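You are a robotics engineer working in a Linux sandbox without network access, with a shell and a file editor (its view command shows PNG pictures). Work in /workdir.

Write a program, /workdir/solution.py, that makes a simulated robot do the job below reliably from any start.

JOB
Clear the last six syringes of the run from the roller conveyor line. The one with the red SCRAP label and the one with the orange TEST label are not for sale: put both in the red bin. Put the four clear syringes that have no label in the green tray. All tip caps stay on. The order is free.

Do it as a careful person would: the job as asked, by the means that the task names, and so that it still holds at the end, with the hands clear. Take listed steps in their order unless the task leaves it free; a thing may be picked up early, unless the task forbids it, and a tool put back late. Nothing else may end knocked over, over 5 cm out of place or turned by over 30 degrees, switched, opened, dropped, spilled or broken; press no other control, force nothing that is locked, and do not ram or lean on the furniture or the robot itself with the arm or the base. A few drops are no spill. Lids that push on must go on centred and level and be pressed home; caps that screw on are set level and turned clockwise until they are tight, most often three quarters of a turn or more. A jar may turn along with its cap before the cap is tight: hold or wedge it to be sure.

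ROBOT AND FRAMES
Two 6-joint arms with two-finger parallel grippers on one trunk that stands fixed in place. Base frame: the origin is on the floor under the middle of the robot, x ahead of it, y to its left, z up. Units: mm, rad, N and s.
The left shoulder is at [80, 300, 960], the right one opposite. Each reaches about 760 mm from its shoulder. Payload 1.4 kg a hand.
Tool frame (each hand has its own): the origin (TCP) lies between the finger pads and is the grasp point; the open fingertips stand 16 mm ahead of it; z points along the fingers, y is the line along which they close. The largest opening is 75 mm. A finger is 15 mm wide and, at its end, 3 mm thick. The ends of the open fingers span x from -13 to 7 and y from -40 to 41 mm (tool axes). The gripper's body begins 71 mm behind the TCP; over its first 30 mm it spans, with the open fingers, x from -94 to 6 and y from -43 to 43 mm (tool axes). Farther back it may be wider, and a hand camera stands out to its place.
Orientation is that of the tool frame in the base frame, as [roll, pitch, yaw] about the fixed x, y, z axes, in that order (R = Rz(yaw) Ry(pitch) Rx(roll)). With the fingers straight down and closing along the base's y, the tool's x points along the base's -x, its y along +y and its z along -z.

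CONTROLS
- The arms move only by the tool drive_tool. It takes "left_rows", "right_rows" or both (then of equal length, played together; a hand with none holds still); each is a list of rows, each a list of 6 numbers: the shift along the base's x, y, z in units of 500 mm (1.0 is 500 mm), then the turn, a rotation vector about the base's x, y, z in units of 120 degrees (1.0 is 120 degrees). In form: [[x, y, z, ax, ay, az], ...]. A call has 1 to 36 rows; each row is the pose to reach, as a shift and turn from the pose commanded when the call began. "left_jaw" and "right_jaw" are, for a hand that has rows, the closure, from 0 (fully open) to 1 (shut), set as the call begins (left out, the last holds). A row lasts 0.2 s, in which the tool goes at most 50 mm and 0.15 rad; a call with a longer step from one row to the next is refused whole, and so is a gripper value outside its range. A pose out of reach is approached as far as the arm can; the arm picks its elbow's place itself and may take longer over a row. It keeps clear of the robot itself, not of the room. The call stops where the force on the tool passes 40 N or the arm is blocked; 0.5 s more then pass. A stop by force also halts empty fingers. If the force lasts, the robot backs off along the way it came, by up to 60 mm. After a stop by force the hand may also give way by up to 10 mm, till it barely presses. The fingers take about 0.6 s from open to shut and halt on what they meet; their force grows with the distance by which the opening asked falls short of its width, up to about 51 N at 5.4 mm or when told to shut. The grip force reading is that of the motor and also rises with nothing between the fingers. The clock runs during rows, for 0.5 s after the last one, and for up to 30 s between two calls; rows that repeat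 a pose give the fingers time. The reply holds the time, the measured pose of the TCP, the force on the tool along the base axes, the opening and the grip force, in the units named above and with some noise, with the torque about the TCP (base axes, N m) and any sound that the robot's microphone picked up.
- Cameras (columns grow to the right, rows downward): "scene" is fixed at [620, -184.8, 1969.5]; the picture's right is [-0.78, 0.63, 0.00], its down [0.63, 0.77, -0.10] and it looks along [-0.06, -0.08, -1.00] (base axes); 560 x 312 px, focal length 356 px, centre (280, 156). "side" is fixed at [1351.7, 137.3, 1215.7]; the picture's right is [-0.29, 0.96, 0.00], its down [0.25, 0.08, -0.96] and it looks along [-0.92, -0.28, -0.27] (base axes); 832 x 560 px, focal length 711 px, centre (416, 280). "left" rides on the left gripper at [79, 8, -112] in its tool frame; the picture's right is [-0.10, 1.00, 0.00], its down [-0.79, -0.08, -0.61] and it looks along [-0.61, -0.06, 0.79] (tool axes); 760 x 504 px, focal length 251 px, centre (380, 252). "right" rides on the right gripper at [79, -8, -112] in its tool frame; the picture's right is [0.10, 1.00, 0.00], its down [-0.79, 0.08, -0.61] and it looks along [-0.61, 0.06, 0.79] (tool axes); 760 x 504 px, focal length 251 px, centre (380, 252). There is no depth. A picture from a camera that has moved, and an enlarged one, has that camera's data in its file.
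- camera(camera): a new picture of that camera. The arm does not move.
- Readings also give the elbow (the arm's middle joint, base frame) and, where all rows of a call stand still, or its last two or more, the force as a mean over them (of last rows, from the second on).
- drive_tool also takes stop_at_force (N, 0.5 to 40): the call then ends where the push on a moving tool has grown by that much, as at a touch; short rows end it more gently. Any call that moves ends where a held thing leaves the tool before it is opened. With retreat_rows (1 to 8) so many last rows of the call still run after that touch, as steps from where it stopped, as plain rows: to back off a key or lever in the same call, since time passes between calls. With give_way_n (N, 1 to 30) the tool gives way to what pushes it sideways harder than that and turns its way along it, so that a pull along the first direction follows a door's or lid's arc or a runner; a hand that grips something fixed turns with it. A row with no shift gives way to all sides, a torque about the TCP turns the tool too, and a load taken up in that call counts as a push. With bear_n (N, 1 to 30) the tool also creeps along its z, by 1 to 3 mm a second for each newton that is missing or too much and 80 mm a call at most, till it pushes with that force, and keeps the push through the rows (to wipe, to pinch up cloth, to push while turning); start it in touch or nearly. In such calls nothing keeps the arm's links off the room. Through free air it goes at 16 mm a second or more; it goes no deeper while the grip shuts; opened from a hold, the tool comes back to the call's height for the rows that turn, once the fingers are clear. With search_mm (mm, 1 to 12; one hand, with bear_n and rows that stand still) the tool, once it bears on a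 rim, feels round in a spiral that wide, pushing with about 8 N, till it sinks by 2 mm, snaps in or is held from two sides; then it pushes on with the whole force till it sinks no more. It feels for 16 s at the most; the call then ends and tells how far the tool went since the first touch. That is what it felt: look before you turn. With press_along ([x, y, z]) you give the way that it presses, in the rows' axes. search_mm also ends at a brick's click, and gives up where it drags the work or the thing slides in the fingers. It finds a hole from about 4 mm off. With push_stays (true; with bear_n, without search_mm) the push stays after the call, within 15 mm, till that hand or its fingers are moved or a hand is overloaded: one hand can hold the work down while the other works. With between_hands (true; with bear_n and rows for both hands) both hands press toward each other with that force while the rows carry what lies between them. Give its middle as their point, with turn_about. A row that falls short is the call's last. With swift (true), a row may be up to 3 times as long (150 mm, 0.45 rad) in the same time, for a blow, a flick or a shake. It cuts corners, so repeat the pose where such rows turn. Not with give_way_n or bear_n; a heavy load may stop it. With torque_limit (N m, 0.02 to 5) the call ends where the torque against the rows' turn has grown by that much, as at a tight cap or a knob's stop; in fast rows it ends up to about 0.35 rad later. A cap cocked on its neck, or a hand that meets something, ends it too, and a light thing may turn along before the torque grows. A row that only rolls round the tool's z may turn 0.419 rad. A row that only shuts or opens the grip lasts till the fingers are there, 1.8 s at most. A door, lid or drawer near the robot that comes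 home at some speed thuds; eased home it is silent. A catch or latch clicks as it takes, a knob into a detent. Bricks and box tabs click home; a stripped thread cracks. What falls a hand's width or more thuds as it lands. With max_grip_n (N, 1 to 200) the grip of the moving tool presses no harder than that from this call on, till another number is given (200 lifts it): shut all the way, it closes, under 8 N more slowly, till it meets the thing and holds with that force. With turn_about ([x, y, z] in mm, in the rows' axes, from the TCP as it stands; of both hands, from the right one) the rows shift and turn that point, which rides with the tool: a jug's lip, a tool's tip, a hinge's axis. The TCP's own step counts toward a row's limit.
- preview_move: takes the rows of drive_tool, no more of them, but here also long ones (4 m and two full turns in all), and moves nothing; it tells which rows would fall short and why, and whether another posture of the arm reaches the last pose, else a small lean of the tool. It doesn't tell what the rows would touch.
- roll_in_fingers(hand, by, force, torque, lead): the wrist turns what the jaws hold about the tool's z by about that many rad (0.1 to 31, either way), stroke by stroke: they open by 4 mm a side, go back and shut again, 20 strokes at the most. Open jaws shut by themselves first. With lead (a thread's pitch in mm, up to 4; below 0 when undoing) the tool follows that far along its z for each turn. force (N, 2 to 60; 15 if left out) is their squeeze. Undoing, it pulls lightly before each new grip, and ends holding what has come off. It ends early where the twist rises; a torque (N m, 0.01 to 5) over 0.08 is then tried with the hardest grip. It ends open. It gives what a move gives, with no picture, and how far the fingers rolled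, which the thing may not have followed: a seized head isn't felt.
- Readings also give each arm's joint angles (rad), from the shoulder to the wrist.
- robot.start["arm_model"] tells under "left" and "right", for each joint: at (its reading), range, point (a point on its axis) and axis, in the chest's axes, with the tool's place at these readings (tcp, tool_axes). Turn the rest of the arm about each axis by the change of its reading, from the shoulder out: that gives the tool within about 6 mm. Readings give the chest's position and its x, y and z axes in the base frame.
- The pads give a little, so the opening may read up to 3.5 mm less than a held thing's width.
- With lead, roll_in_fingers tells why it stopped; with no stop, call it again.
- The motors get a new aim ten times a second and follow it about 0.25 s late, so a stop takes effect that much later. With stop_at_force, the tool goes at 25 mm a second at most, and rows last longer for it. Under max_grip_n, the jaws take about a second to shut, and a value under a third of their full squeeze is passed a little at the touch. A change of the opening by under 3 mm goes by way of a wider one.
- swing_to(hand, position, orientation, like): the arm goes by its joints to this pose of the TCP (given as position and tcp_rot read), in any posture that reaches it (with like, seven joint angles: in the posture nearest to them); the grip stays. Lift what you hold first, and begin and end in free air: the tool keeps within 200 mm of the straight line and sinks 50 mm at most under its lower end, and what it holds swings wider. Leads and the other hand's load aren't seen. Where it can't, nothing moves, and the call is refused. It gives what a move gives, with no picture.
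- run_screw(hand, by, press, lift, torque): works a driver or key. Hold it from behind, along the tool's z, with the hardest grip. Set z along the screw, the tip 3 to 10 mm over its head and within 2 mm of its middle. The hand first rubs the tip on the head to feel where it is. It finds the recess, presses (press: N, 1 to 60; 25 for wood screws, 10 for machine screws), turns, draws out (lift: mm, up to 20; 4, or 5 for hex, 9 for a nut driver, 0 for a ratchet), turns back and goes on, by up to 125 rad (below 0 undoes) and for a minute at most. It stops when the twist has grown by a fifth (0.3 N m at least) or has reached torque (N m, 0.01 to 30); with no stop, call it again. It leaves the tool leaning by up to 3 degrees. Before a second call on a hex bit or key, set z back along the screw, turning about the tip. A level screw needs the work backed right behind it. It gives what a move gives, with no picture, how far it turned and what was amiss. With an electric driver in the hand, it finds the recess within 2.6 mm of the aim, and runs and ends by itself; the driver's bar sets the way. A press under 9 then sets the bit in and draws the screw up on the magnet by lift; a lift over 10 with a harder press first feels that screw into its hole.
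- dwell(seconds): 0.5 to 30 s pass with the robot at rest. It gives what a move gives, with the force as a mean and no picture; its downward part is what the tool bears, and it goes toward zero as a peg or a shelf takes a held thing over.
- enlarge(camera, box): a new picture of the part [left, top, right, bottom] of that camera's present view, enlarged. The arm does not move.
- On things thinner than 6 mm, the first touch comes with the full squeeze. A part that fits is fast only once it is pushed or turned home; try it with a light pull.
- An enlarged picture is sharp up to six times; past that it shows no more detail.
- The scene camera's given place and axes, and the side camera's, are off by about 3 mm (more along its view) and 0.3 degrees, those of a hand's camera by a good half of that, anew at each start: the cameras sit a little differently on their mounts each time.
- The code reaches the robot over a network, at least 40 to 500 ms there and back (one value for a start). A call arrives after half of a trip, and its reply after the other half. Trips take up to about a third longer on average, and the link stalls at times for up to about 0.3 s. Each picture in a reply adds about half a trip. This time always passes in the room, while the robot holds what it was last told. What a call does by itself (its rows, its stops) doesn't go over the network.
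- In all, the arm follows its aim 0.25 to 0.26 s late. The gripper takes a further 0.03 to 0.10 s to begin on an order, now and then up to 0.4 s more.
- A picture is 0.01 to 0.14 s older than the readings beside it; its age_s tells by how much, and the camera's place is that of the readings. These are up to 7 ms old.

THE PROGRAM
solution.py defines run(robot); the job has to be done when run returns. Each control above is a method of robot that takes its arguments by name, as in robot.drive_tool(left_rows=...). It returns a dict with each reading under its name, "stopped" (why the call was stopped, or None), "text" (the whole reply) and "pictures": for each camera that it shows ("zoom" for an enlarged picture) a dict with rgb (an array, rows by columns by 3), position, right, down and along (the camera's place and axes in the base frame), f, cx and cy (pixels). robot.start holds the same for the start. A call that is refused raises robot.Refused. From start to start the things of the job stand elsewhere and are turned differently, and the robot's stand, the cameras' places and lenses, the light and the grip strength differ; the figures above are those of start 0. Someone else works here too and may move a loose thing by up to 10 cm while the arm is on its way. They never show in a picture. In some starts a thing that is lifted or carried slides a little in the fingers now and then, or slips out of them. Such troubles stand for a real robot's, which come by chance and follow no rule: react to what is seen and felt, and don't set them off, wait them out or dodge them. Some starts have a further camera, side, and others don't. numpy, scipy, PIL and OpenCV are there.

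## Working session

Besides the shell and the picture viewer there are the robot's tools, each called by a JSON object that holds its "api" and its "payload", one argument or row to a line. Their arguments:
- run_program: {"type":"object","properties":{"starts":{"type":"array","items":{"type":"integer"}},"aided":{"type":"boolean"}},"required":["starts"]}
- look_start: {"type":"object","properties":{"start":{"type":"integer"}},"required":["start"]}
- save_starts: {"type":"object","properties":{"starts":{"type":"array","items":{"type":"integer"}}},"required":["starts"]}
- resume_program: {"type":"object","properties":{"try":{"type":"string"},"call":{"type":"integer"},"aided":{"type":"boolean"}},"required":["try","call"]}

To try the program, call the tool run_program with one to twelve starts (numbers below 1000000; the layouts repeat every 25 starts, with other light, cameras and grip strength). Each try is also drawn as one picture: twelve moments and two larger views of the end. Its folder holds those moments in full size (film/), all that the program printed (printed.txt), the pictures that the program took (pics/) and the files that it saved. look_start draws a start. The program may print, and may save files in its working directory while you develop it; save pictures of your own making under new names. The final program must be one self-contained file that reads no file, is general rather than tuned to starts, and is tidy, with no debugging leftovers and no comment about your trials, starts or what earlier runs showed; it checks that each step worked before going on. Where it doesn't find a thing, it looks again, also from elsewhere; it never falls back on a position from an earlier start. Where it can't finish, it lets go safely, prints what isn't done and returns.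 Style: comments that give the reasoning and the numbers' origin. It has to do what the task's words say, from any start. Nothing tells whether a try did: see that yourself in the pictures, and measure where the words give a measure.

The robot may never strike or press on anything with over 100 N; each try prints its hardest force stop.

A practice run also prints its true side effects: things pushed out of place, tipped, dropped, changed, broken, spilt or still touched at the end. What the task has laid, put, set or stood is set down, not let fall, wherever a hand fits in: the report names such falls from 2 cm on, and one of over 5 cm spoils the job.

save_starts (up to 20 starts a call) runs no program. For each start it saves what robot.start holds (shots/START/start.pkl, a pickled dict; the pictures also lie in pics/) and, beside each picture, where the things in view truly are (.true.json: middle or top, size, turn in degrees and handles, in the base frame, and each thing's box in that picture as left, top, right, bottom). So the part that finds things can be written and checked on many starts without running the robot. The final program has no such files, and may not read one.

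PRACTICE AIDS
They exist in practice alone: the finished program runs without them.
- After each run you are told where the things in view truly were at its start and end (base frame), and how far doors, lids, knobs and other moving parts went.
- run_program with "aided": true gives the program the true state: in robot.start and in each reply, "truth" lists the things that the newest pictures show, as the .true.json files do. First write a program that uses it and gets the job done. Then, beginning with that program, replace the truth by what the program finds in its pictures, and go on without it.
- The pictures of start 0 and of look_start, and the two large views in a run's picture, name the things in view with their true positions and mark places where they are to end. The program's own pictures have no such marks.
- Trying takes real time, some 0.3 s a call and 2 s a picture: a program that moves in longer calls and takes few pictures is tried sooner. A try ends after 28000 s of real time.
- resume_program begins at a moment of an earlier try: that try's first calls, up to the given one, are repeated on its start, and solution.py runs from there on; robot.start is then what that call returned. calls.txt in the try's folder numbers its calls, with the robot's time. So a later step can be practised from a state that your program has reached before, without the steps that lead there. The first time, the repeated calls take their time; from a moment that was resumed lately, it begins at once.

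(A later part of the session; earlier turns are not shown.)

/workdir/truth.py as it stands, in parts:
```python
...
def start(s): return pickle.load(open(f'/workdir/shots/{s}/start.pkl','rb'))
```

{"api": "run_program", "payload": {
  "starts": [14],
  "aided": true
}}

```text
start 14: the program ran to its end; ended at 2 s after 10 calls; force stops 0; side effects: none; picture: runs/003_start14/film.png
truly, at the start (base frame, mm): syringe middle [521.0, -568.0, 890.0], turned 0.0 degrees; syringe tray middle [606.0, -355.0, 870.0], turned -85.0 degrees; syringe middle [394.0, -567.0, 890.0], turned 0.0 degrees; syringe middle [331.0, -566.0, 890.0], turned 0.0 degrees; syringe middle [267.0, -567.0, 890.0], turned 0.0 degrees; test syringe middle [458.0, -563.0, 890.0], turned 180.0 degrees; reject bin middle [605.0, -140.0, 897.0], turned -179.0 degrees; scrap syringe middle [204.0, -563.0, 890.0], turned 180.0 degrees; syringe plunger middle [204.0, -584.0, 890.0], slid to -0.0 (shut 0.0, open 66.0); tip cap middle [203.0, -497.0, 890.0], turned 180.0 degrees; tip cap middle [267.0, -501.0, 891.0], turned 0.0 degrees; syringe plunger middle [267.0, -588.0, 890.0], slid to 0.0 (shut 0.0, open 66.0); tip cap middle [331.0, -500.0, 891.0], turned 0.0 degrees; syringe plunger middle [331.0, -587.0, 890.0], slid to 0.0 (shut 0.0, open 66.0); roller chain middle [346.0, -560.0, 879.0], slid to -0.0 (shut -4.0, open 36.0); tip cap middle [394.0, -501.0, 891.0], turned 0.0 degrees
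truly, at the end (base frame, mm): syringe middle [521.0, -568.0, 890.0], turned 0.0 degrees; syringe tray middle [606.0, -355.0, 870.0], turned -85.0 degrees; syringe middle [394.0, -567.0, 890.0], turned 0.0 degrees; syringe middle [331.0, -566.0, 890.0], turned 0.0 degrees; syringe middle [267.0, -567.0, 890.0], turned 0.0 degrees; test syringe middle [458.0, -563.0, 890.0], turned 180.0 degrees; reject bin middle [605.0, -140.0, 897.0], turned -179.0 degrees; scrap syringe middle [204.0, -563.0, 890.0], turned 180.0 degrees; syringe plunger middle [204.0, -584.0, 890.0], slid to -0.0 (shut 0.0, open 66.0); tip cap middle [203.0, -497.0, 890.0], turned 180.0 degrees; tip cap middle [267.0, -501.0, 891.0], turned 0.0 degrees; syringe plunger middle [267.0, -588.0, 890.0], slid to 0.0 (shut 0.0, open 66.0); tip cap middle [331.0, -500.0, 891.0], turned 0.0 degrees; syringe plunger middle [331.0, -587.0, 890.0], slid to 0.0 (shut 0.0, open 66.0); roller chain middle [346.0, -560.0, 879.0], slid to -0.0 (shut -4.0, open 36.0); tip cap middle [394.0, -501.0, 891.0], turned 0.0 degrees
truly, parts that move: syringe plunger slides from 0 (shut) to 66 (open) mm: -0 at the start, -0 to -0 on the way, 0 at the end; roller chain slides from -4 (shut) to 36 (open) mm: -0 at the start, -0 to -0 on the way, -0 at the end
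 is at the shoulder); short by 12.0 mm and 0.0 rad; no clear posture reaches the last pose from here)', 'truth': [{'name': 'syringe', 'centre': [521.0, -568.0, 890.0], 'size': [27.0, 27.0, 118.0], 'yaw': 0.0, 'tilt': 90, 'foot_top_z': [872.0, 909.0]}, {'name': 'syringe tray', 'centre': [606.0, -355.0, 870.0], 'size': [142.0, 176.0, 20.0], 'yaw': -85.0, 'tilt': 0, 'foot_top_z': [860.0, 880.0]}, {'name': 'syringe', 'centre': [394.0, -567.0, 890.0], 'size': [27.0, 27.0, 118.0], 'yaw': 0.0, 'tilt': 90, 'foot_top_z': [872.0, 909.0]}, {'name': 'syringe', 'centre': [331.0, -566.0, 890.0], 'size': [27.0, 27.0, 118.0], 'yaw': 0.0, 'tilt': 90, 'foot_top_z': [872.0, 909.0]}, {'name': 'syringe', 'centre': [267.0, -567.0, 890.0], 'size': [27.0, 27.0, 118.0], 'yaw': 0.0, 'tilt': 90, 'foot_top_z': [872.0, 909.0]}, {'name': 'test syringe', 'centre': [458.0, -563.0, 890.0], 'size': [27.0, 27.0, 118.0], 'yaw': 180.0, 'tilt': 90, 'foot_top_z': [872.0, 909.0]}, {'name': 'reject bin', 'centre': [605.0, -140.0, 897.0], 'size': [125.0, 185.0, 75.0], 'yaw': -179.0, 'tilt': 0, 'foot_top_z': [860.0, 935.0]}, {'name': 'scrap syringe', 'centre': [204.0, -563.0, 890.0], 'size': [27.0, 27.0, 118.0], 'yaw': 180.0, 'tilt': 90, 'foot_top_z': [875.0, 906.0]}, {'name': 'syringe plunger', 'centre': [204.0, -584.0, 890.0], 'handles': [[204.0, -628.0, 890.0]], 'moves': 'slides', 'axis': [0.0, -1.0, 0.0], 'now': -0.0, 'shut_open': [0.0, 66.0]}, {'name': 'tip cap', 'centre': [203.0, -497.0, 890.0], 'size': [9.0, 8.0, 37.0], 'yaw': 180.0, 'tilt': 90, 'foot_top_z': [886.0, 895.0]}, {'name': 'tip cap', 'centre': [267.0, -501.0, 891.0], 'size': [9.0, 8.0, 37.0], 'yaw': 0.0, 'tilt': 90, 'foot_top_z': [885.0, 897.0]}, {'name': 'syringe plunger', 'centre': [267.0, -588.0, 890.0], 'handles': [[267.0, -632.0, 890.0]],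 'moves': 'slides', 'axis': [0.0, -1.0, 0.0], 'now': 0.0, 'shut_open': [0.0, 66.0]}, {'name': 'tip cap', 'centre': [331.0, -500.0, 891.0], 'size': [9.0, 8.0, 37.0], 'yaw': 0.0, 'tilt': 90, 'foot_top_z': [884.0, 897.0]}, {'name': 'syringe plunger', 'centre': [331.0, -587.0, 890.0], 'handles': [[331.0, -632.0, 890.0]], 'moves': 'slides', 'axis': [0.0, -1.0, 0.0], 'now': 0.0, 'shut_open': [0.0, 66.0]}, {'name': 'roller chain', 'centre': [346.0, -560.0, 879.0], 'moves': 'slides', 'axis': [-1.0, 0.0, 0.0], 'now': -0.0, 'shut_open': [-4.0, 36.0]}, {'name': 'tip cap', 'centre': [394.0, -501.0, 891.0], 'size': [9.0, 8.0, 37.0], 'yaw': 0.0, 'tilt': 90, 'foot_top_z': [885.0, 897.0]}], 'pictures': {}}
```

```bash
cd /workdir; ls -R runs/003_start14 | head -50; cat runs/003_start14/calls.txt; cut -c1-900 runs/003_start14/printed.txt | head -120
```

```text
runs/003_start14:
calls.txt
film
film.png
pics
printed.txt
probe.pkl
solution.py

runs/003_start14/film:
00_0s.png
01_0s.png
02_0s.png
03_0s.png
04_0s.png
05_0s.png
06_2s.png
07_2s.png
08_2s.png
09_2s.png
10_2s.png
11_2s.png

runs/003_start14/pics:
000_left.json
000_left.png
000_right.json
000_right.png
000_scene.json
000_scene.png
000_side.json
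000_side.png
001_zoom.json
001_zoom.png
002_zoom.json
002_zoom.png
003_zoom.json
003_zoom.png
004_zoom.json
004_zoom.png
005_zoom.json
005_zoom.png
006_zoom.json
006_zoom.png
008_right.json
008_right.png
009_zoom.json
009_zoom.png
1 0.1 s enlarge
2 0.2 s enlarge
3 0.4 s enlarge
4 0.5 s enlarge
5 0.6 s enlarge
6 0.8 s enlarge
7 2.0 s drive_tool
8 2.1 s camera
9 2.3 s enlarge
10 2.4 s preview_move
dict_keys(['stopped', 'text', 'time', 'left_position', 'left_tcp_rot', 'left_ft_force', 'left_moment', 'left_width', 'left_finger_force', 'left_joint angles', 'left_elbow', 'right_position', 'right_tcp_rot', 'right_ft_force', 'right_moment', 'right_width', 'right_finger_force', 'right_joint angles', 'right_elbow', 'chest position', 'chest axes', 'truth', 'pictures', 'arm_model'])
[{'name': 'syringe', 'centre': [521.0, -568.0, 890.0], 'size': [27.0, 27.0, 118.0], 'yaw': 0.0, 'tilt': 90, 'foot_top_z': [872.0, 909.0]}, {'name': 'syringe tray', 'centre': [606.0, -355.0, 870.0], 'size': [142.0, 176.0, 20.0], 'yaw': -85.0, 'tilt': 0, 'foot_top_z': [860.0, 880.0]}, {'name': 'syringe', 'centre': [394.0, -567.0, 890.0], 'size': [27.0, 27.0, 118.0], 'yaw': 0.0, 'tilt': 90, 'foot_top_z': [872.0, 909.0]}, {'name': 'syringe', 'centre': [331.0, -566.0, 890.0], 'size': [27.0, 27.0, 118.0], 'yaw': 0.0, 'tilt': 90, 'foot_top_z': [872.0, 909.0]}, {'name': 'syringe', 'centre': [267.0, -567.0, 890.0], 'size': [27.0, 27.0, 118.0], 'yaw': 0.0, 'tilt': 90, 'foot_top_z': [872.0, 909.0]}, {'name': 'test syringe', 'centre': [458.0, -563.0, 890.0], 'size': [27.0, 27.0, 118.0], 'yaw': 180.0, 'tilt': 90, 'foot_top_z': [872.0, 909.0]}, {'name': 'reject bin', 'centre': [605.0, -140.0, 897.0], 
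scene syringe tray [137, 124, 277, 210] {'position': array([ 382.3,  -17.5, 1988.1]), 'right': array([-0.9988, -0.0481,  0.    ]), 'down': array([-0.0455,  0.9451, -0.3237]), 'along': array([ 0.0156, -0.3233, -0.9462]), 'f': 1491.0, 'cx': 544.8, 'cy': 116.1, 'age_s': 0.111, 'rgb': (312, 560, 3)} dict_keys(['stopped', 'text', '3.63 times; it has an f, cx and cy of its own', 'truth', 'pictures']) 3.63 times; it has an f, cx and cy of its own
scene test syringe [213, 69, 313, 131] {'position': array([ 382.3,  -17.5, 1988.1]), 'right': array([-0.9988, -0.0481,  0.    ]), 'down': array([-0.0455,  0.9451, -0.3237]), 'along': array([ 0.0156, -0.3233, -0.9462]), 'f': 2068.2, 'cx': 365.5, 'cy': 437.8, 'age_s': 0.098, 'rgb': (312, 560, 3)} dict_keys(['stopped', 'text', '5.03 times; it has an f, cx and cy of its own', 'truth', 'pictures']) 5.03 times; it has an f, cx and cy of its own
scene reject bin [127, 199, 267, 286] {'position': array([ 382.3,  -17.5, 1988.1]), 'right': array([-0.9988, -0.0481,  0.    ]), 'down': array([-0.0455,  0.9451, -0.3237]), 'along': array([ 0.0156, -0.3233, -0.9462]), 'f': 1473.9, 'cx': 577.7, 'cy': -154.2, 'age_s': 0.106, 'rgb': (312, 560, 3)} dict_keys(['stopped', 'text', '3.59 times; it has an f, cx and cy of its own', 'truth', 'pictures']) 3.59 times; it has an f, cx and cy of its own
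side syringe tray [515, 355, 725, 485] {'position': array([  713.8, -1048.7,  1184.8]), 'right': array([0.9024, 0.4309, 0.    ]), 'down': array([ 0.1067, -0.2235, -0.9688]), 'along': array([-0.4175,  0.8743, -0.2477]), 'f': 2936.8, 'cx': -392.2, 'cy': -274.7, 'age_s': 0.065, 'rgb': (560, 832, 3)} dict_keys(['stopped', 'text', '3.96 times; it has an f, cx and cy of its own', 'truth', 'pictures']) 3.96 times; it has an f, cx and cy of its own
side test syringe [314, 417, 464, 510] {'position': array([  713.8, -1048.7,  1184.8]), 'right': array([0.9024, 0.4309, 0.    ]), 'down': array([ 0.1067, -0.2235, -0.9688]), 'along': array([-0.4175,  0.8743, -0.2477]), 'f': 4111.6, 'cx': 565.8, 'cy': -737.8, 'age_s': 0.082, 'rgb': (560, 832, 3)} dict_keys(['stopped', 'text', '5.55 times; it has an f, cx and cy of its own', 'truth', 'pictures']) 5.55 times; it has an f, cx and cy of its own
side reject bin [549, 267, 759, 397] {'position': array([  713.8, -1048.7,  1184.8]), 'right': array([0.9024, 0.4309, 0.    ]), 'down': array([ 0.1067, -0.2235, -0.9688]), 'along': array([-0.4175,  0.8743, -0.2477]), 'f': 2936.8, 'cx': -526.9, 'cy': 74.0, 'age_s': 0.089, 'rgb': (560, 832, 3)} dict_keys(['stopped', 'text', '3.96 times; it has an f, cx and cy of its own', 'truth', 'pictures']) 3.96 times; it has an f, cx and cy of its own
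time: 2.0
left_position: [399.3, 297.5, 886.3]
left_tcp_rot: [-3.136, 0.01, 3.133]
left_ft_force: [0.3, 0.2, -0.4]
left_mean force: [-0.06, -0.22, 0.09]
left_moment: [0.0, 0.0, -0.01]
left_width: 75.2
left_finger_force: 0.0
left_joint angles: [0.005, 0.464, 0.0, 1.625, 1.042, 1.566, -0.003]
left_elbow: [198.7, 298.1, 1195.6]
right_position: [158.6, -539.9, 991.9]
right_tcp_rot: [-3.138, -0.012, 3.138]
right_ft_force: [-0.7, 1.1, -1.9]
right_mean force: [-1.36, 1.83, -2.55]
right_moment: [-0.05, -0.02, 0.02]
right_width: 38.0
right_finger_force: 0.1
right_joint angles: [-1.026, 0.031, 0.0, 1.749, 1.365, 1.583, -1.025]
right_elbow: [76.1, -321.8, 1223.7]
right joints allow a turn about the tool's z of: [3.316, -0.873]
chest position: [-0.1, -0.1, 959.9]
chest axes: [[1.0, 0.0, 0.0], [0.0, 1.0, 0.0], [0.0, 0.0, 1.0]] dict_keys(['stopped', 'text', 'time', 'left_position', 'left_tcp_rot', 'left_ft_force', 'left_mean force', 'left_moment', 'left_width', 'left_finger_force', 'left_joint angles', 'left_elbow', 'right_position', 'right_tcp_rot', 'right_ft_force', 'right_mean force', 'right_moment', 'right_width', 'right_finger_force', 'right_joint angles', 'right_elbow', "right joints allow a turn about the tool's z of", 'chest position', 'chest axes', 'truth', 'pictures']) dict_keys([])
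taken dict_keys(['stopped', 'text', 'taken', 'truth', 'pictures'])
(504, 760, 3)
{'stopped': None, 'text': 'right hand would fall short: row 1, 2 (row 1: joint 4 at its end (1 is at the shoulder); short by 12.0 mm and 0.0 rad; no clear posture reaches the last pose from here)', 'right hand would fall short': 'row 1, 2 (row 1: joint 4 at its end (1 is at the shoulder); short by 12.0 mm and 0.0 rad; no clear posture reaches the last pose from here)', 'truth': [{'name': 'syringe', 'centre': [521.0, -568.0, 890.0], 'size': [27.0, 27.0, 118.0], 'yaw': 0.0, 'tilt': 90, 'foot_top_z': [872.0, 909.0]}, {'name': 'syringe tray', 'centre': [606.0, -355.0, 870.0], 'size': [142.0, 176.0, 20.0], 'yaw': -85.0, 'tilt': 0, 'foot_top_z': [860.0, 880.0]}, {'name': 'syringe', 'centre': [394.0, -567.0, 890.0], 'size': [27.0, 27.0, 118.0], 'yaw': 0.0, 'tilt': 90, 'foot_top_z': [872.0, 909.0]}, {'name': 'syringe', 'centre': [331.0, -566.0, 890.0], 'size': [27.0, 27.0, 118.0], 'yaw': 0.0, 't
```

```bash
cd /workdir; python3 -c "
from PIL import Image
d='runs/003_start14/pics/'
M=Image.new('RGB',(832*2,560*2+312))
for i,n in enumerate(['004_zoom','005_zoom','008_right','009_zoom']): M.paste(Image.open(d+n+'.png'),(832*(i%2),560*(i//2)))
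for i,n in enumerate(['001_zoom','002_zoom','003_zoom']): M.paste(Image.open(d+n+'.png'),(555*i,1120))
M.save('view/a.png')"
```

```text
(no output)
```

View /workdir/view/a.png

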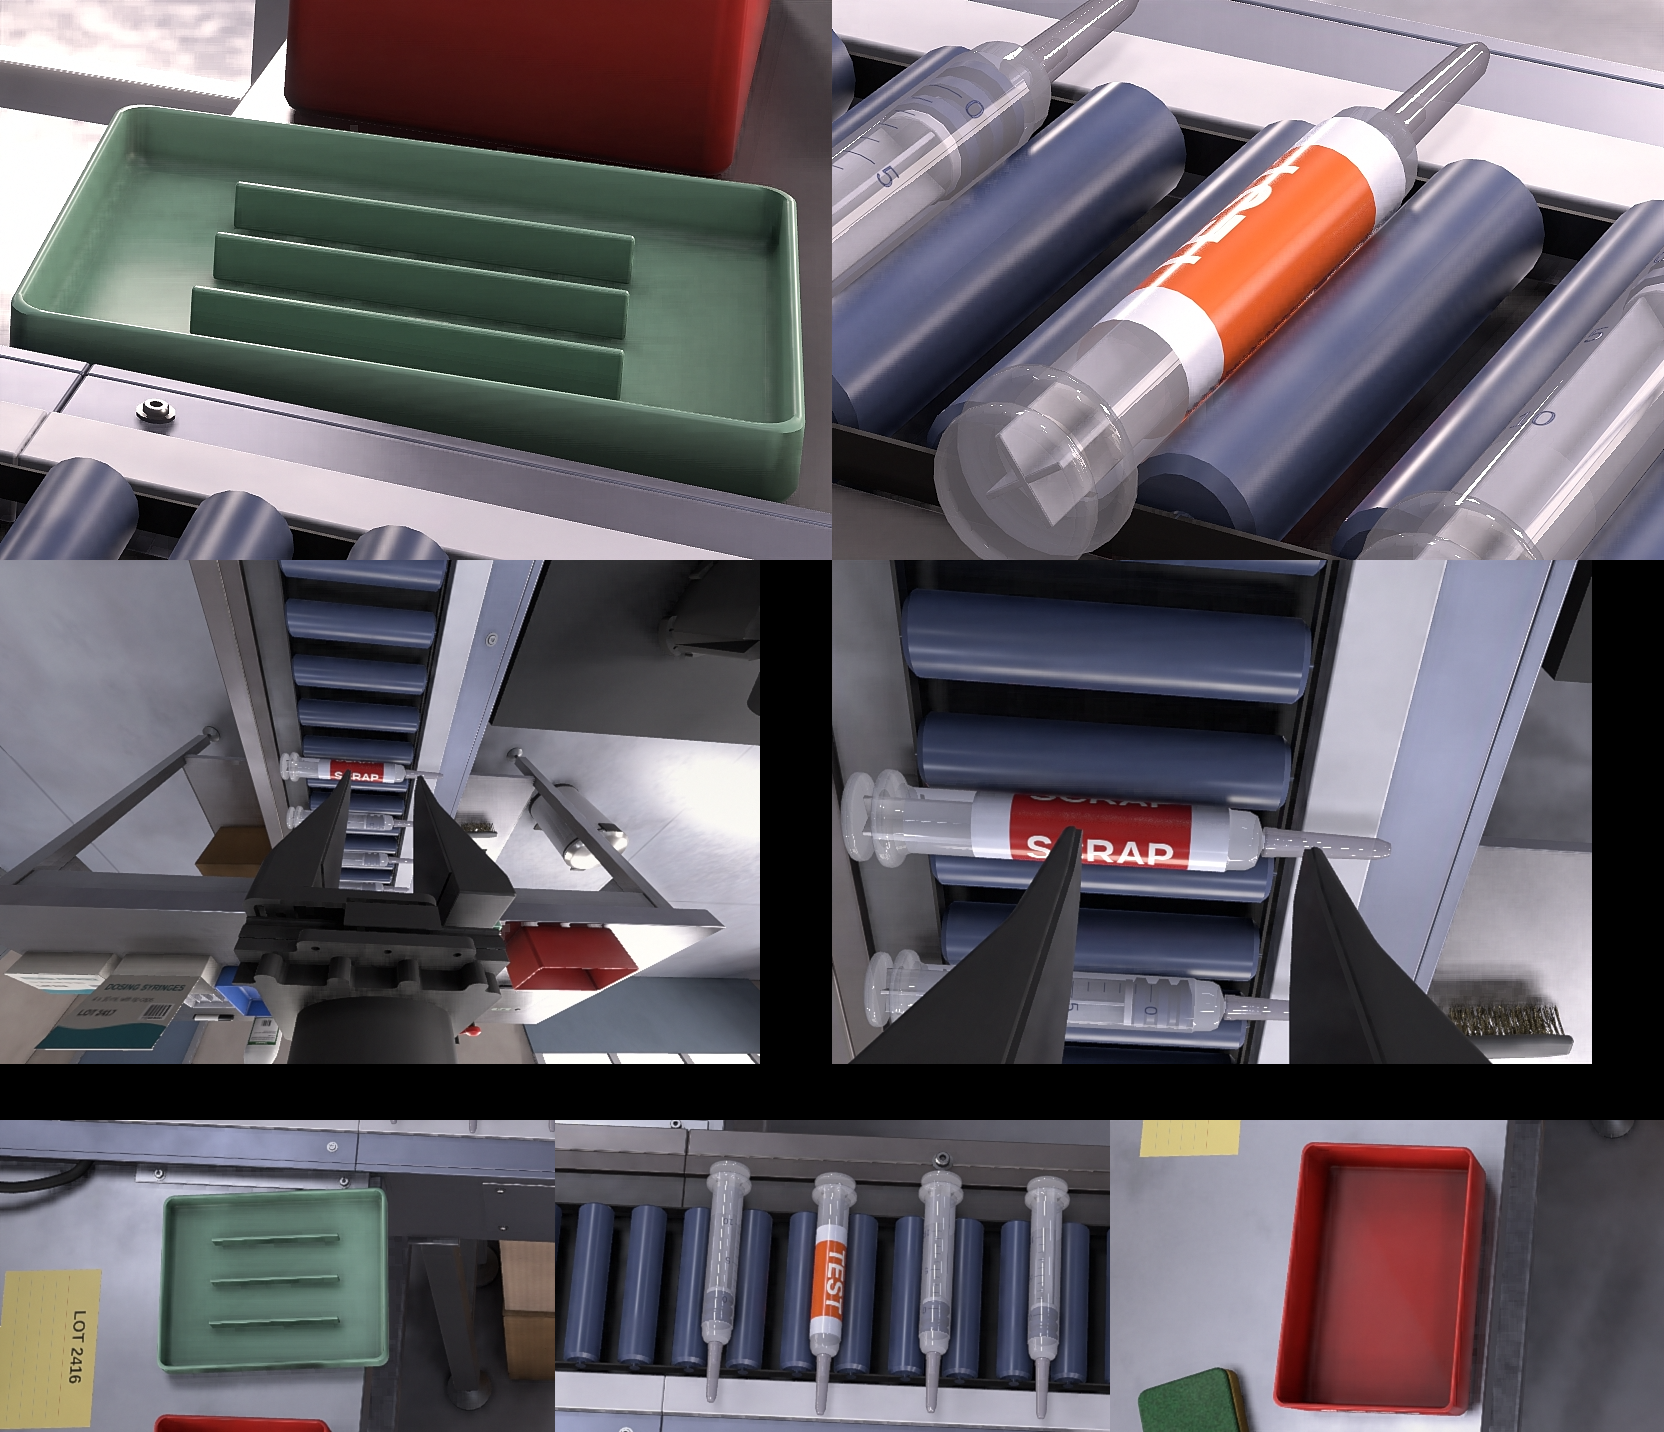

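```bash
cd /workdir; cat > tk.py <<'E'
import numpy as np, cv2, json, pickle
from PIL import Image
def proj(p,X):
    d=np.asarray(X,float)-p['position']; z=d@p['along']
    return np.stack([p['cx']+p['f']*(d@p['right'])/z, p['cy']+p['f']*(d@p['down'])/z],-1)
def ray(p,u,v):
    return np.asarray(p['along'])+np.multiply.outer((np.asarray(u)-p['cx'])/p['f'],p['right'])+np.multiply.outer((np.asarray(v)-p['cy'])/p['f'],p['down'])
def hit(p,u,v,z):
    d=ray(p,u,v); return p['position']+d*((z-p['position'][2])/d[...,2])[...,None]
def ortho(p,c,z,w,h,res,yaw=0):
    a=np.array([np.cos(yaw),np.sin(yaw),0]); b=np.array([np.sin(yaw),-np.cos(yaw),0])
    U,V=np.meshgrid(np.arange(-w/2,w/2,res),np.arange(-h/2,h/2,res))
    X=np.array([c[0],c[1],z])+U[...,None]*a+V[...,None]*b
    q=(proj(p,X)-0.5).astype(np.float32)
    return cv2.remap(p['rgb'],q[...,0],q[...,1],cv2.INTER_CUBIC)
def load(path):
    p=json.load(open(path+'.json'))
    p={k:(np.array(v) if isinstance(v,list) else v) for k,v in p.items()}
    p['rgb']=np.array(Image.open(path+'.png').convert('RGB')); return p
def grid(im,w,h,res,step=10):
    im=im.copy()
    for x in np.arange(-(w//2//step)*step,w/2,step):
        u=int(round((x+w/2)/res)); cv2.line(im,(u,0),(u,8 if x%50 else 20),(255,255,0),1)
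        if x%20==0: cv2.putText(im,str(int(x)),(u-8,32),0,0.35,(255,255,0))
    for y in np.arange(-(h//2//step)*step,h/2,step):
        v=int(round((y+h/2)/res)); cv2.line(im,(0,v),(8 if y%50 else 20,v),(255,255,0),1)
        cv2.putText(im,str(int(y)),(22,v+4),0,0.35,(255,255,0))
    return im
def save(im,name): Image.fromarray(im).save('/workdir/view/'+name+'.png')
E
python3 -c "
from tk import *
d='runs/003_start14/pics/'
p=load(d+'002_zoom')
a=grid(ortho(p,[458,-563],890,200,170,0.2,np.pi/2),200,170,0.2)
p=load(d+'001_zoom')
b=grid(ortho(p,[606,-355],876,200,170,0.25,np.radians(5)),200,170,0.25)
M=np.zeros((850,1800,3),np.uint8); M[:,:1000]=a; M[:680,1000:]=b; save(M,'a')
"
```

```text
(no output)
```

View /workdir/view/a.png

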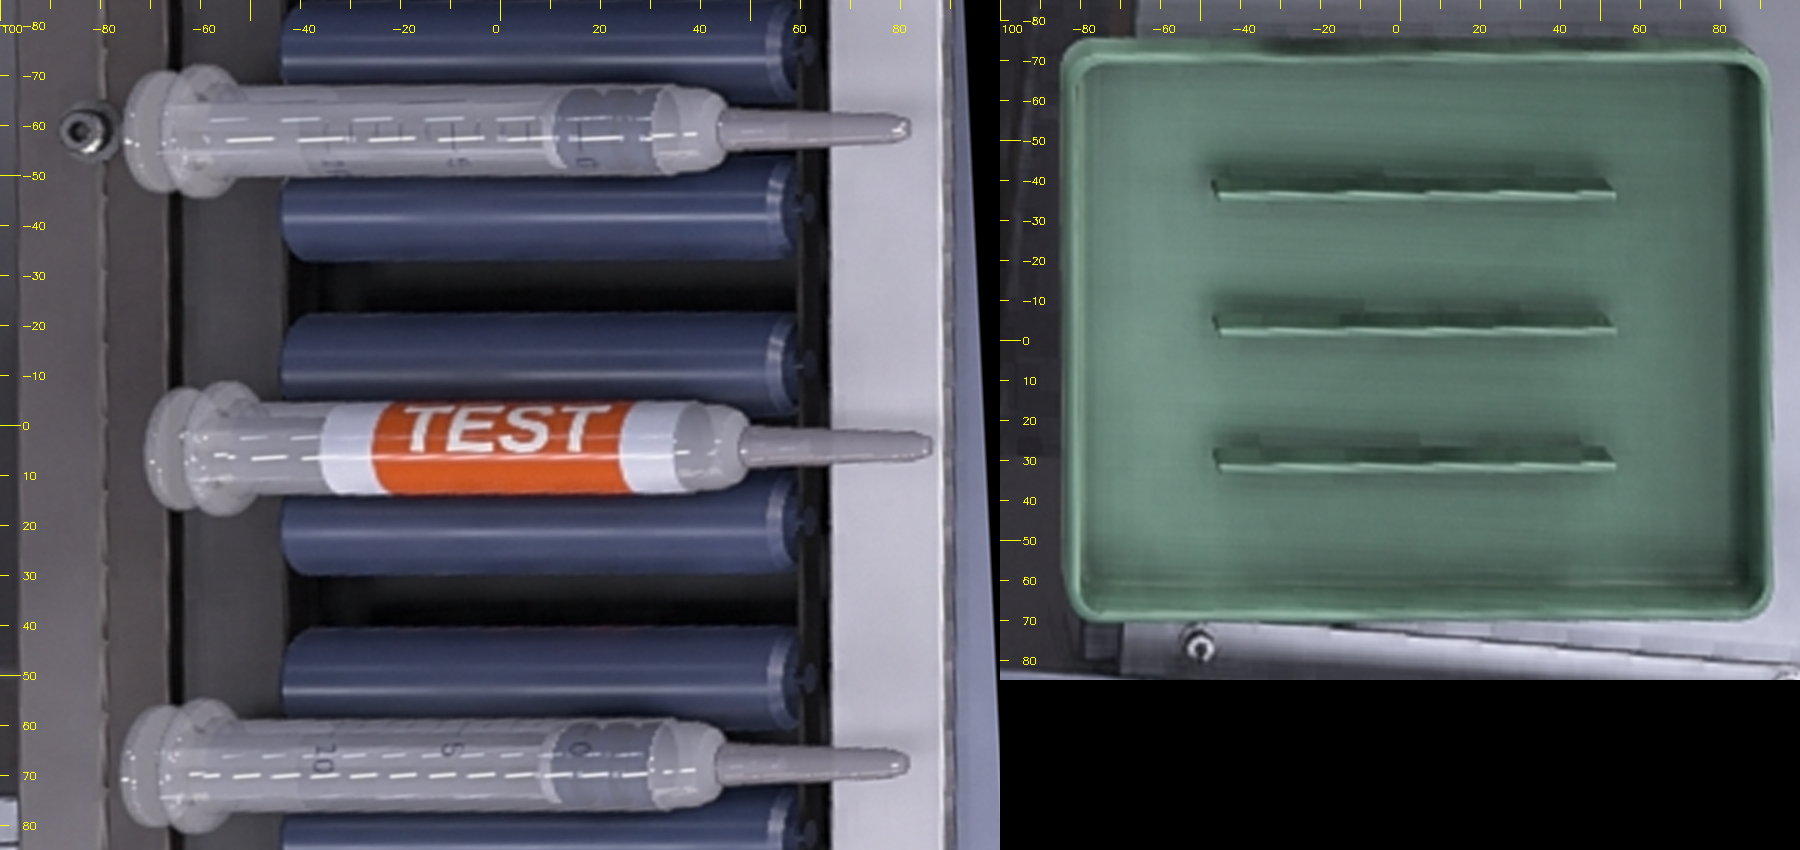

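```bash
cd /workdir; cat > kin.py <<'E'
import numpy as np
from scipy.spatial.transform import Rotation as Rot
class Kin:
    def __init__(s,start,side='right'):
        m=start['arm_model'][side]; C=np.array(start['chest axes']).T; c=np.array(start['chest position'])
        k=[i for i,a in enumerate(m['axis']) if np.linalg.norm(a)>0.5]
        s.k=k
        s.q0=np.array(m['at'])[k]; s.lim=np.array(m['range'])[k]
        s.pt=np.array(m['point'])[k]@C.T+c; s.ax=np.array(m['axis'])[k]@C.T; s.ax/=np.linalg.norm(s.ax,axis=1)[:,None]
        s.p0=C@m['tcp']+c; s.R0=Rot.from_matrix(C@np.array(m['tool_axes']).T).as_matrix()
        s.K=np.array([[[0,-a[2],a[1]],[a[2],0,-a[0]],[-a[1],a[0],0]] for a in s.ax]); s.K2=s.K@s.K
    def fk(s,q):
        R=np.eye(3); t=np.zeros(3); P=np.empty((6,3)); A=np.empty((6,3))
        for i in range(6):
            P[i]=R@s.pt[i]+t; A[i]=R@s.ax[i]
            d=q[i]-s.q0[i]; Ri=np.eye(3)+np.sin(d)*s.K[i]+(1-np.cos(d))*s.K2[i]
            t=t+R@(s.pt[i]-Ri@s.pt[i]); R=R@Ri
        return R@s.p0+t,R@s.R0,P,A
    def ik(s,p,R,q,n=60):
        q=np.array(q,float)
        for _ in range(n):
            pp,RR,P,A=s.fk(q)
            e=np.r_[p-pp,200*Rot.from_matrix(R@RR.T).as_rotvec()]
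            if np.linalg.norm(e)<0.05: break
            J=np.r_[np.cross(A,pp-P).T,200*A.T]
            dq=J.T@np.linalg.solve(J@J.T+25*np.eye(6),e)
            q=np.clip(q+dq*min(1,0.4/np.abs(dq).max()),s.lim[:,0],s.lim[:,1])
        return q,np.linalg.norm(e)
def tool(xyaw,alpha,beta):
    "tool x heading xyaw, straight down; beta about the level x, alpha about tool y (positive: fingers point toward +tool x)"
    x=np.array([np.cos(xyaw),np.sin(xyaw),0]); z=np.array([0,0,-1.]); R=np.c_[x,np.cross(z,x),z]
    return R@Rot.from_euler('XY',[beta,alpha]).as_matrix()
E
cat > reach.py <<'E'
from kin import *; from truth import *
st=start(0); K=Kin(st)
print(K.lim)
def best(p,xyaw):
    out=[]
    for al in range(-60,61,15):
        res='  . '
        for be in sorted(range(-50,51,5),key=abs):
            R=tool(xyaw,np.radians(al),np.radians(be)); tcp=p-R[:,2]*14
            a=np.arctan2(p[1]+300,p[0]-60)
            q6=(a-xyaw+np.pi+np.pi)%(2*np.pi)-np.pi
            q,e=K.ik(tcp,R,[a,0.7,1.4,0.9,1.57,np.clip(q6,-2,2)])
            if e<0.5 and q[2]>0.55: res='%3d '%be; break
        out.append(res)
    return ''.join(out)
print('alpha',' '*24,''.join('%3d '%a for a in range(-60,61,15)))
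for name,p,yaws in [('far0',[770,-316,890],[135,-45]),('test0',[722,-357,890],[135,-45]),('3rd0',[680,-405,890],[135,-45]),('scrap0',[542,-537,890],[135,-45]),
  ('tray0',[683,-89,875],[25,205]),('bin0',[573,42,875],[45,225]),
  ('far23',[571,-568,890],[90,-90]),('far9',[521,-618,890],[90,-90]),('far1',[521,-568,890],[90,-90]),('near2',[154,-563,890],[90,-90]),
  ('tray1far',[687,-345,875],[90,-90]),('tray1near',[585,-345,875],[90,-90]),('tray23far',[710,-316,875],[108,-72]),('tray17',[640,-359,875],[0,180]),('bin4',[704,-154,875],[0,180]),('bin23',[651,-113,875],[90,-90])]:
    for y in yaws: print('%-10s %4d'%(name,y),' '*14,best(np.array(p,float),np.radians(y)))
E
python3 reach.py
```

```text
[[-2.58309  3.01942]
 [-1.53589  2.05949]
 [ 0.03491  3.05433]
 [-1.53589  1.53589]
 [ 0.03491  3.10669]
 [-2.05949  2.05949]]
alpha                          -60 -45 -30 -15   0  15  30  45  60 
far0        135                -25 -35 -50   .   .   .   .   .   . 
far0        -45                  .   .   .   .   .   .  50  45  50 
test0       135                  0 -20 -35   .   .   .   .   .   . 
test0       -45                  .   .   .   .   .   .   .  50  50 
3rd0        135                  0  -5 -25 -45   .   .   .   .   . 
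3rd0        -45                  .   .   .   .   .   .   .   .   . 
scrap0      135                  0   0   0 -15   .   .   .   .   . 
scrap0      -45                  .   .   .   .   .   .   .   .   . 
tray0        25                  .   .   .   .   .   .   .   .   . 
tray0       205                  0   0   .   .   .   .   .   .   . 
bin0         45                  .   .   .   .   .   .   .   .   . 
bin0        225                  0   0  30   .   .   .   .   .   . 
far23        90                  0  -5 -10 -20 -30 -40   .   .   . 
far23       -90                  .   .   .   .  15  10   5   0   0 
far9         90                  0   0  -5 -15 -30 -45   .   .   . 
far9        -90                  .   .   .   .   .   5   0   0  15 
far1         90                  0   0   0 -10 -20 -30   .   .   . 
far1        -90                  .   .   .   .   5   0   0   0   0 
near2        90                  0   0   0   0   0   0 -10   .   . 
near2       -90                  .   .   .   .   .   .   .   .   . 
tray1far     90                -40 -35 -30 -30 -30 -35 -45   .   . 
tray1far    -90                  .  40  35  30  30  30  35  45   . 
tray1near    90                -15 -10 -10 -10 -10 -10 -15 -30   . 
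tray1near   -90                  .  15  10  10  10  10  10  15  25 
tray23far   108                -25 -30 -30 -35 -40   .   .   .   . 
tray23far   -72                  .   .   .  40  35  30  30  30  40 
tray17        0                  .   .   .   .   .   .   .   .   . 
tray17      180                  0   0   0   .   .   .   .   .   . 
bin4          0                  .   .   .   .   .   .   .   .   . 
bin4        180                  0  -5   .   .   .   .   .   .   . 
bin23        90                  .   . -45 -30 -25 -25 -25 -25 -30 
bin23       -90                 20  20  25  30  35  45   .   .   . 
```

```bash
cd /workdir; cat > lib.py <<'E'
import numpy as np, pickle, cv2
from scipy.spatial.transform import Rotation as Rot
def proj(p,X):
    d=np.asarray(X,float)-p['position']; z=d@p['along']
    return np.stack([p['cx']+p['f']*(d@p['right'])/z, p['cy']+p['f']*(d@p['down'])/z],-1)
def tool(xyaw,alpha,beta):
    x=np.array([np.cos(xyaw),np.sin(xyaw),0]); z=np.array([0,0,-1.]); R=np.c_[x,np.cross(z,x),z]
    return R@Rot.from_euler('XY',[beta,alpha]).as_matrix()
def toold(a,b,c): return tool(*np.radians([a,b,c]))
LOG=[]
class Arm:
    def __init__(s,robot):
        s.r=robot; s.take(robot.start); s.cp=s.p.copy(); s.cR=s.R.copy()
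    def take(s,r):
        s.last=r; s.p=np.array(r['right_position']); s.R=Rot.from_euler('xyz',r['right_tcp_rot']).as_matrix(); s.q=np.array(r['right_joint angles'])
    def go(s,p,R=None,step=30,hold=1,quiet=False,**kw):
        p=np.array(p,float); R=s.cR if R is None else R
        d=p-s.cp; w=Rot.from_matrix(R@s.cR.T).as_rotvec()
        n=int(max(1,np.ceil(np.linalg.norm(d)/step),np.ceil(np.linalg.norm(w)/0.12)))
        rows=[list(map(float,np.r_[d/500,w/np.radians(120)]*min(1,(i+1)/n))) for i in range(n+hold)]
        r=s.r.drive_tool(right_rows=rows,**kw); s.cp=p; s.cR=R; s.take(r)
        if not quiet: print('go',p.round(1),'err',(s.p-p).round(1),np.degrees(Rot.from_matrix(s.R@R.T).as_rotvec()).round(1),'F',r['right_ft_force'],'w',r['right_width'],r['right_finger_force'],r['stopped'])
        return r
    def shot(s,cam,tag,X=None,half=None):
        if X is None: r=s.r.camera(camera=cam); z=r['pictures'][cam]
        else:
            p=s.r.start['pictures'][cam]; c=proj(p,X); H,W=p['rgb'].shape[:2]
            h=half*p['f']/((np.array(X)-p['position'])@p['along'])
            r=s.r.enlarge(camera=cam,box=[int(max(0,c[0]-h*W/H)),int(max(0,c[1]-h)),int(min(W,c[0]+h*W/H)),int(min(H,c[1]+h))]); z=r['pictures']['zoom']
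        LOG.append(dict(tag=tag,pic=z,p=s.p,R=s.R,q=s.q,w=s.last['right_width'],truth=r.get('truth')))
        return r
def dump(): pickle.dump(LOG,open('log.pkl','wb'))
E
cat > mk.sh <<'E'
#!/bin/bash
cat lib.py $1 > solution.py
E
chmod +x mk.sh
cat > e1.py <<'E'
def run(robot):
    a=Arm(robot); cam=robot.start['pictures']['side']['position']
    P=np.array([400,-560,1010.])
    los=np.degrees(np.arctan2(cam[1]-P[1],cam[0]-P[0]))
    print(los)
    for y in (los+270,los+180,los+90):
        a.go(P,toold(y,0,0),right_jaw=0)
        a.shot('side',f'all{y-los:.0f}',P+[0,0,90],150)
        a.shot('side',f'tip{y-los:.0f}',P+[0,0,30],60)
        a.shot('scene',f'top{y-los:.0f}',P+[0,0,60],150)
        a.go(P,right_jaw=0.76,hold=5)
        a.shot('side',f'tipc{y-los:.0f}',P+[0,0,30],60)
    dump()
E
./mk.sh e1.py
```

```text
(no output)
```

{"api": "run_program", "payload": {
  "starts": [14]
}}

```text
start 14: the program ran to its end; ended at 13 s after 18 calls; force stops 0; side effects: none; picture: runs/004_start14/film.png
truly, at the start (base frame, mm): syringe middle [521.0, -568.0, 890.0], turned 0.0 degrees; syringe tray middle [606.0, -355.0, 870.0], turned -85.0 degrees; syringe middle [394.0, -567.0, 890.0], turned 0.0 degrees; syringe middle [331.0, -566.0, 890.0], turned 0.0 degrees; syringe middle [267.0, -567.0, 890.0], turned 0.0 degrees; test syringe middle [458.0, -563.0, 890.0], turned 180.0 degrees; reject bin middle [605.0, -140.0, 897.0], turned -179.0 degrees; scrap syringe middle [204.0, -563.0, 890.0], turned 180.0 degrees; syringe plunger middle [204.0, -584.0, 890.0], slid to -0.0 (shut 0.0, open 66.0); tip cap middle [203.0, -497.0, 890.0], turned 180.0 degrees; tip cap middle [267.0, -501.0, 891.0], turned 0.0 degrees; syringe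 plunger middle [267.0, -588.0, 890.0], slid to 0.0 (shut 0.0, open 66.0); tip cap middle [331.0, -500.0, 891.0], turned 0.0 degrees; syringe plunger middle [331.0, -587.0, 890.0], slid to 0.0 (shut 0.0, open 66.0); roller chain middle [346.0, -560.0, 879.0], slid to -0.0 (shut -4.0, open 36.0); tip cap middle [394.0, -501.0, 891.0], turned 0.0 degrees
truly, at the end (base frame, mm): syringe middle [521.0, -568.0, 890.0], turned 0.0 degrees; syringe tray middle [606.0, -355.0, 870.0], turned -85.0 degrees; syringe middle [394.0, -567.0, 890.0], turned 0.0 degrees; syringe middle [331.0, -566.0, 890.0], turned 0.0 degrees; syringe middle [267.0, -567.0, 890.0], turned 0.0 degrees; test syringe middle [458.0, -563.0, 890.0], turned 180.0 degrees; reject bin middle [605.0, -140.0, 897.0], turned -179.0 degrees; scrap syringe middle [204.0, -563.0, 890.0], turned 180.0 degrees; syringe plunger middle [331.0, -587.0, 890.0], slid to 0.0 (shut 0.0, open 66.0); tip cap middle [331.0, -500.0, 891.0], turned 0.0 degrees; roller chain middle [346.0, -560.0, 879.0], slid to -0.0 (shut -4.0, open 36.0); syringe plunger middle [394.0, -588.0, 890.0], slid to -0.0 (shut 0.0, open 66.0); tip cap middle [394.0, -501.0, 891.0], turned 0.0 degrees; syringe plunger middle [267.0, -588.0, 890.0], slid to 0.0 (shut 0.0, open 66.0); tip cap middle [267.0, -501.0, 891.0], turned 0.0 degrees; syringe plunger middle [458.0, -584.0, 890.0], slid to -0.0 (shut 0.0, open 66.0)
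truly, parts that move: syringe plunger slides from 0 (shut) to 66 (open) mm: -0 at the start, -0 to -0 on the way, -0 at the end; roller chain slides from -4 (shut) to 36 (open) mm: -0 at the start, -0 to -0 on the way, -0 at the end
-57.29500427293702
go [ 400. -560. 1010.] err [-64.8   5.1  -5.5] [-0.7 -0.5 -9.1] F [-7.5, 4.9, -4.1] w 74.7 0.0 None
go [ 400. -560. 1010.] err [-63.2   5.5  -5.7] [-0.6 -0.2 -8.8] F [-2.0, 1.1, -0.9] w 18.1 0.1 None
go [ 400. -560. 1010.] err [-63.6   7.7  -7.9] [-0.8  0.1 69.2] F [-3.7, 3.4, -2.5] w 75.3 0.0 None
go [ 400. -560. 1010.] err [-63.3   6.5  -8.4] [-1.  -0.  69.2] F [1.9, -0.5, 1.5] w 18.6 0.1 None
go [ 400. -560. 1010.] err [-65.6   9.4 -10.3] [ -1.2   0.9 143.1] F [-3.2, 4.3, -3.3] w 74.4 0.1 None
go [ 400. -560. 1010.] err [-65.2   8.8 -10.4] [ -1.1   0.9 142.9] F [-3.3, 4.5, -2.0] w 17.7 0.0 None
```

```bash
cd /workdir; cat >> tk.py <<'E'
import glob
def lastrun(n=1): return sorted(glob.glob('/workdir/runs/*'))[-n]
def sheet(ims,cols,name,tags=None,scale=1):
    ims=[cv2.resize(i,None,fx=scale,fy=scale,interpolation=cv2.INTER_AREA) if scale!=1 else i for i in ims]
    h=max(i.shape[0] for i in ims); w=max(i.shape[1] for i in ims)
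    M=np.zeros((h*((len(ims)+cols-1)//cols),w*cols,3),np.uint8)
    for k,i in enumerate(ims):
        y,x=h*(k//cols),w*(k%cols); M[y:y+i.shape[0],x:x+i.shape[1]]=i
        if tags: cv2.putText(M,str(tags[k]),(x+5,y+15),0,0.5,(255,255,0),1)
    save(M,name)
E
python3 -c "
from tk import *
L=pickle.load(open(lastrun()+'/log.pkl','rb'))
L=[l for l in L if l['tag'][:3] in('all','top')]
sheet([l['pic']['rgb'] for l in L],2,'a',[l['tag'] for l in L],0.8)"
```

```text
(no output)
```

View /workdir/view/a.png

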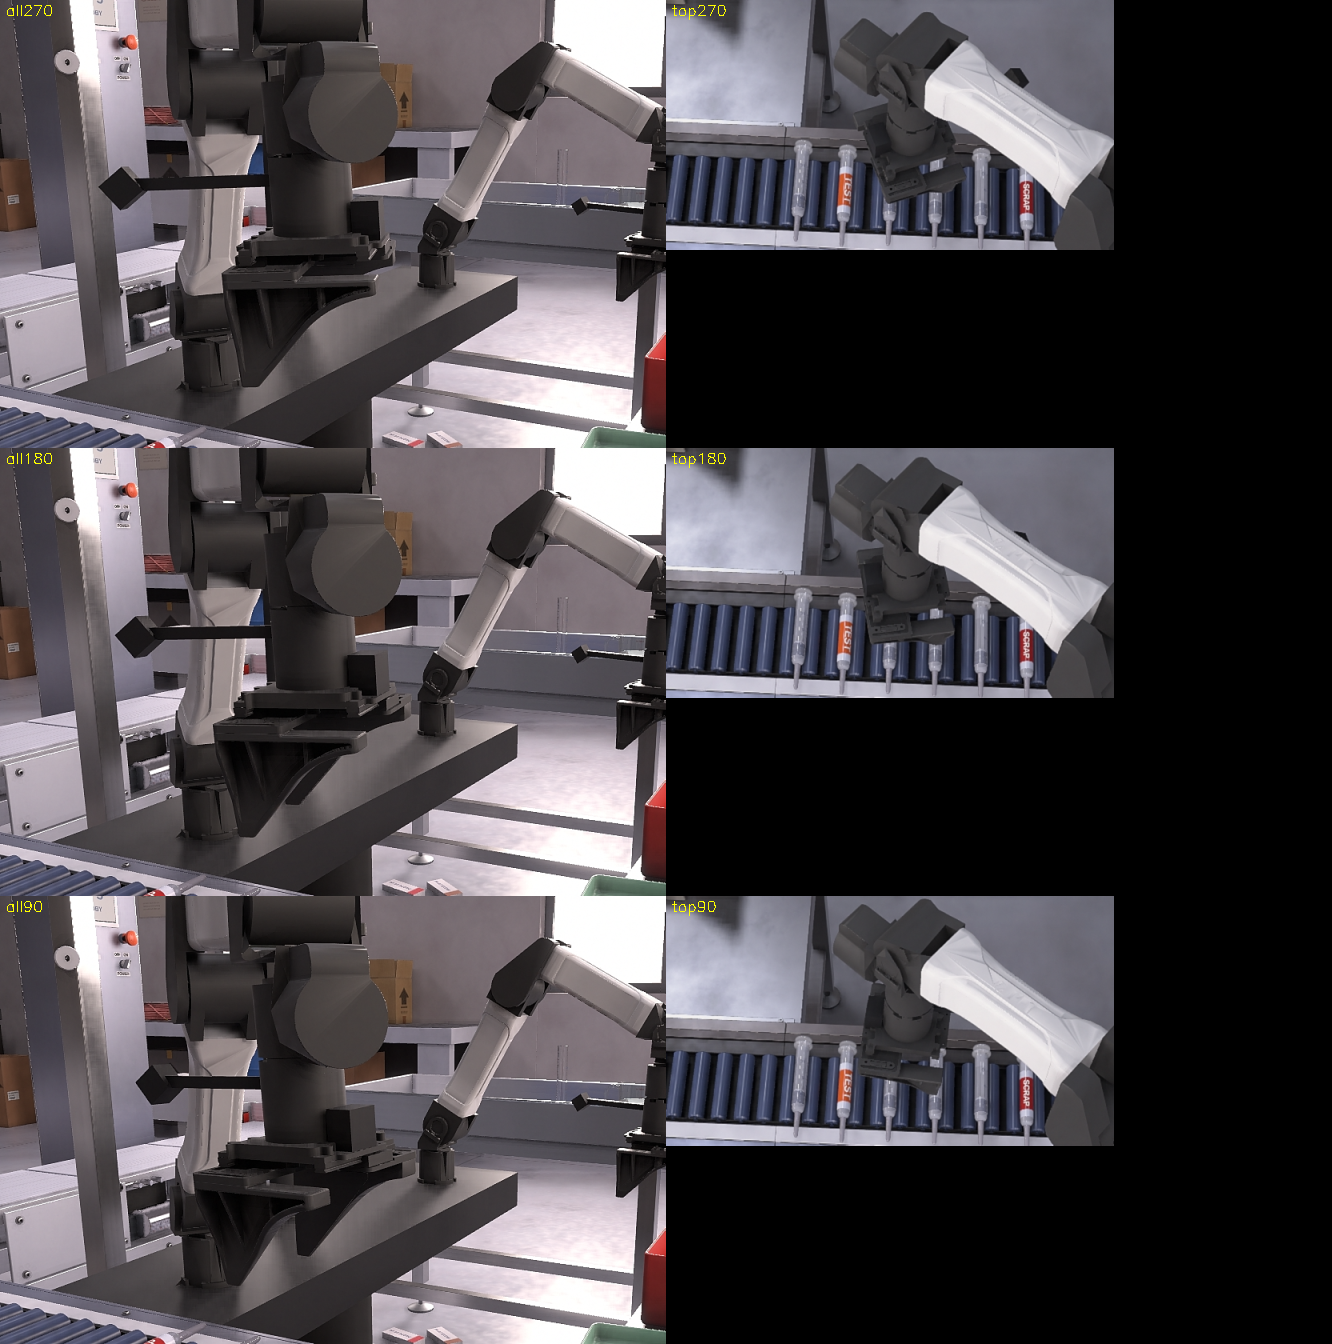

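```bash
cd /workdir; python3 -c "
from tk import *
L=pickle.load(open(lastrun()+'/log.pkl','rb'))
def plane(l,y,x0,x1,z0,z1,res):
    U,V=np.meshgrid(np.arange(x0,x1,res),np.arange(z0,z1,res))
    X=l['p']+U[...,None]*l['R'][:,0]+V[...,None]*l['R'][:,2]+y*l['R'][:,1]
    q=(proj(l['pic'],X)-.5).astype(np.float32)
    im=cv2.remap(l['pic']['rgb'],q[...,0],q[...,1],cv2.INTER_CUBIC)
    im=(255*(im/255.)**0.6).astype(np.uint8)
    for x in range(x0,x1,10): u=int((x-x0)/res); cv2.line(im,(u,0),(u,im.shape[0] if x==0 else 8),(255,255,0)); cv2.putText(im,str(x),(u-8,20),0,.3,(255,255,0))
    for z in range(z0,z1,10): v=int((z-z0)/res); cv2.line(im,(0,v),(im.shape[1] if z==0 else 8,v),(255,255,0)); cv2.putText(im,str(z),(10,v+4),0,.3,(255,255,0))
    return im
D={l['tag']:l for l in L}
a=plane(D['all270'],0,-140,110,-230,30,0.3)
b=plane(D['tipc270'],9,-60,40,-70,30,0.125)
sheet([a,b],2,'a')
"
```

```text
(no output)
```

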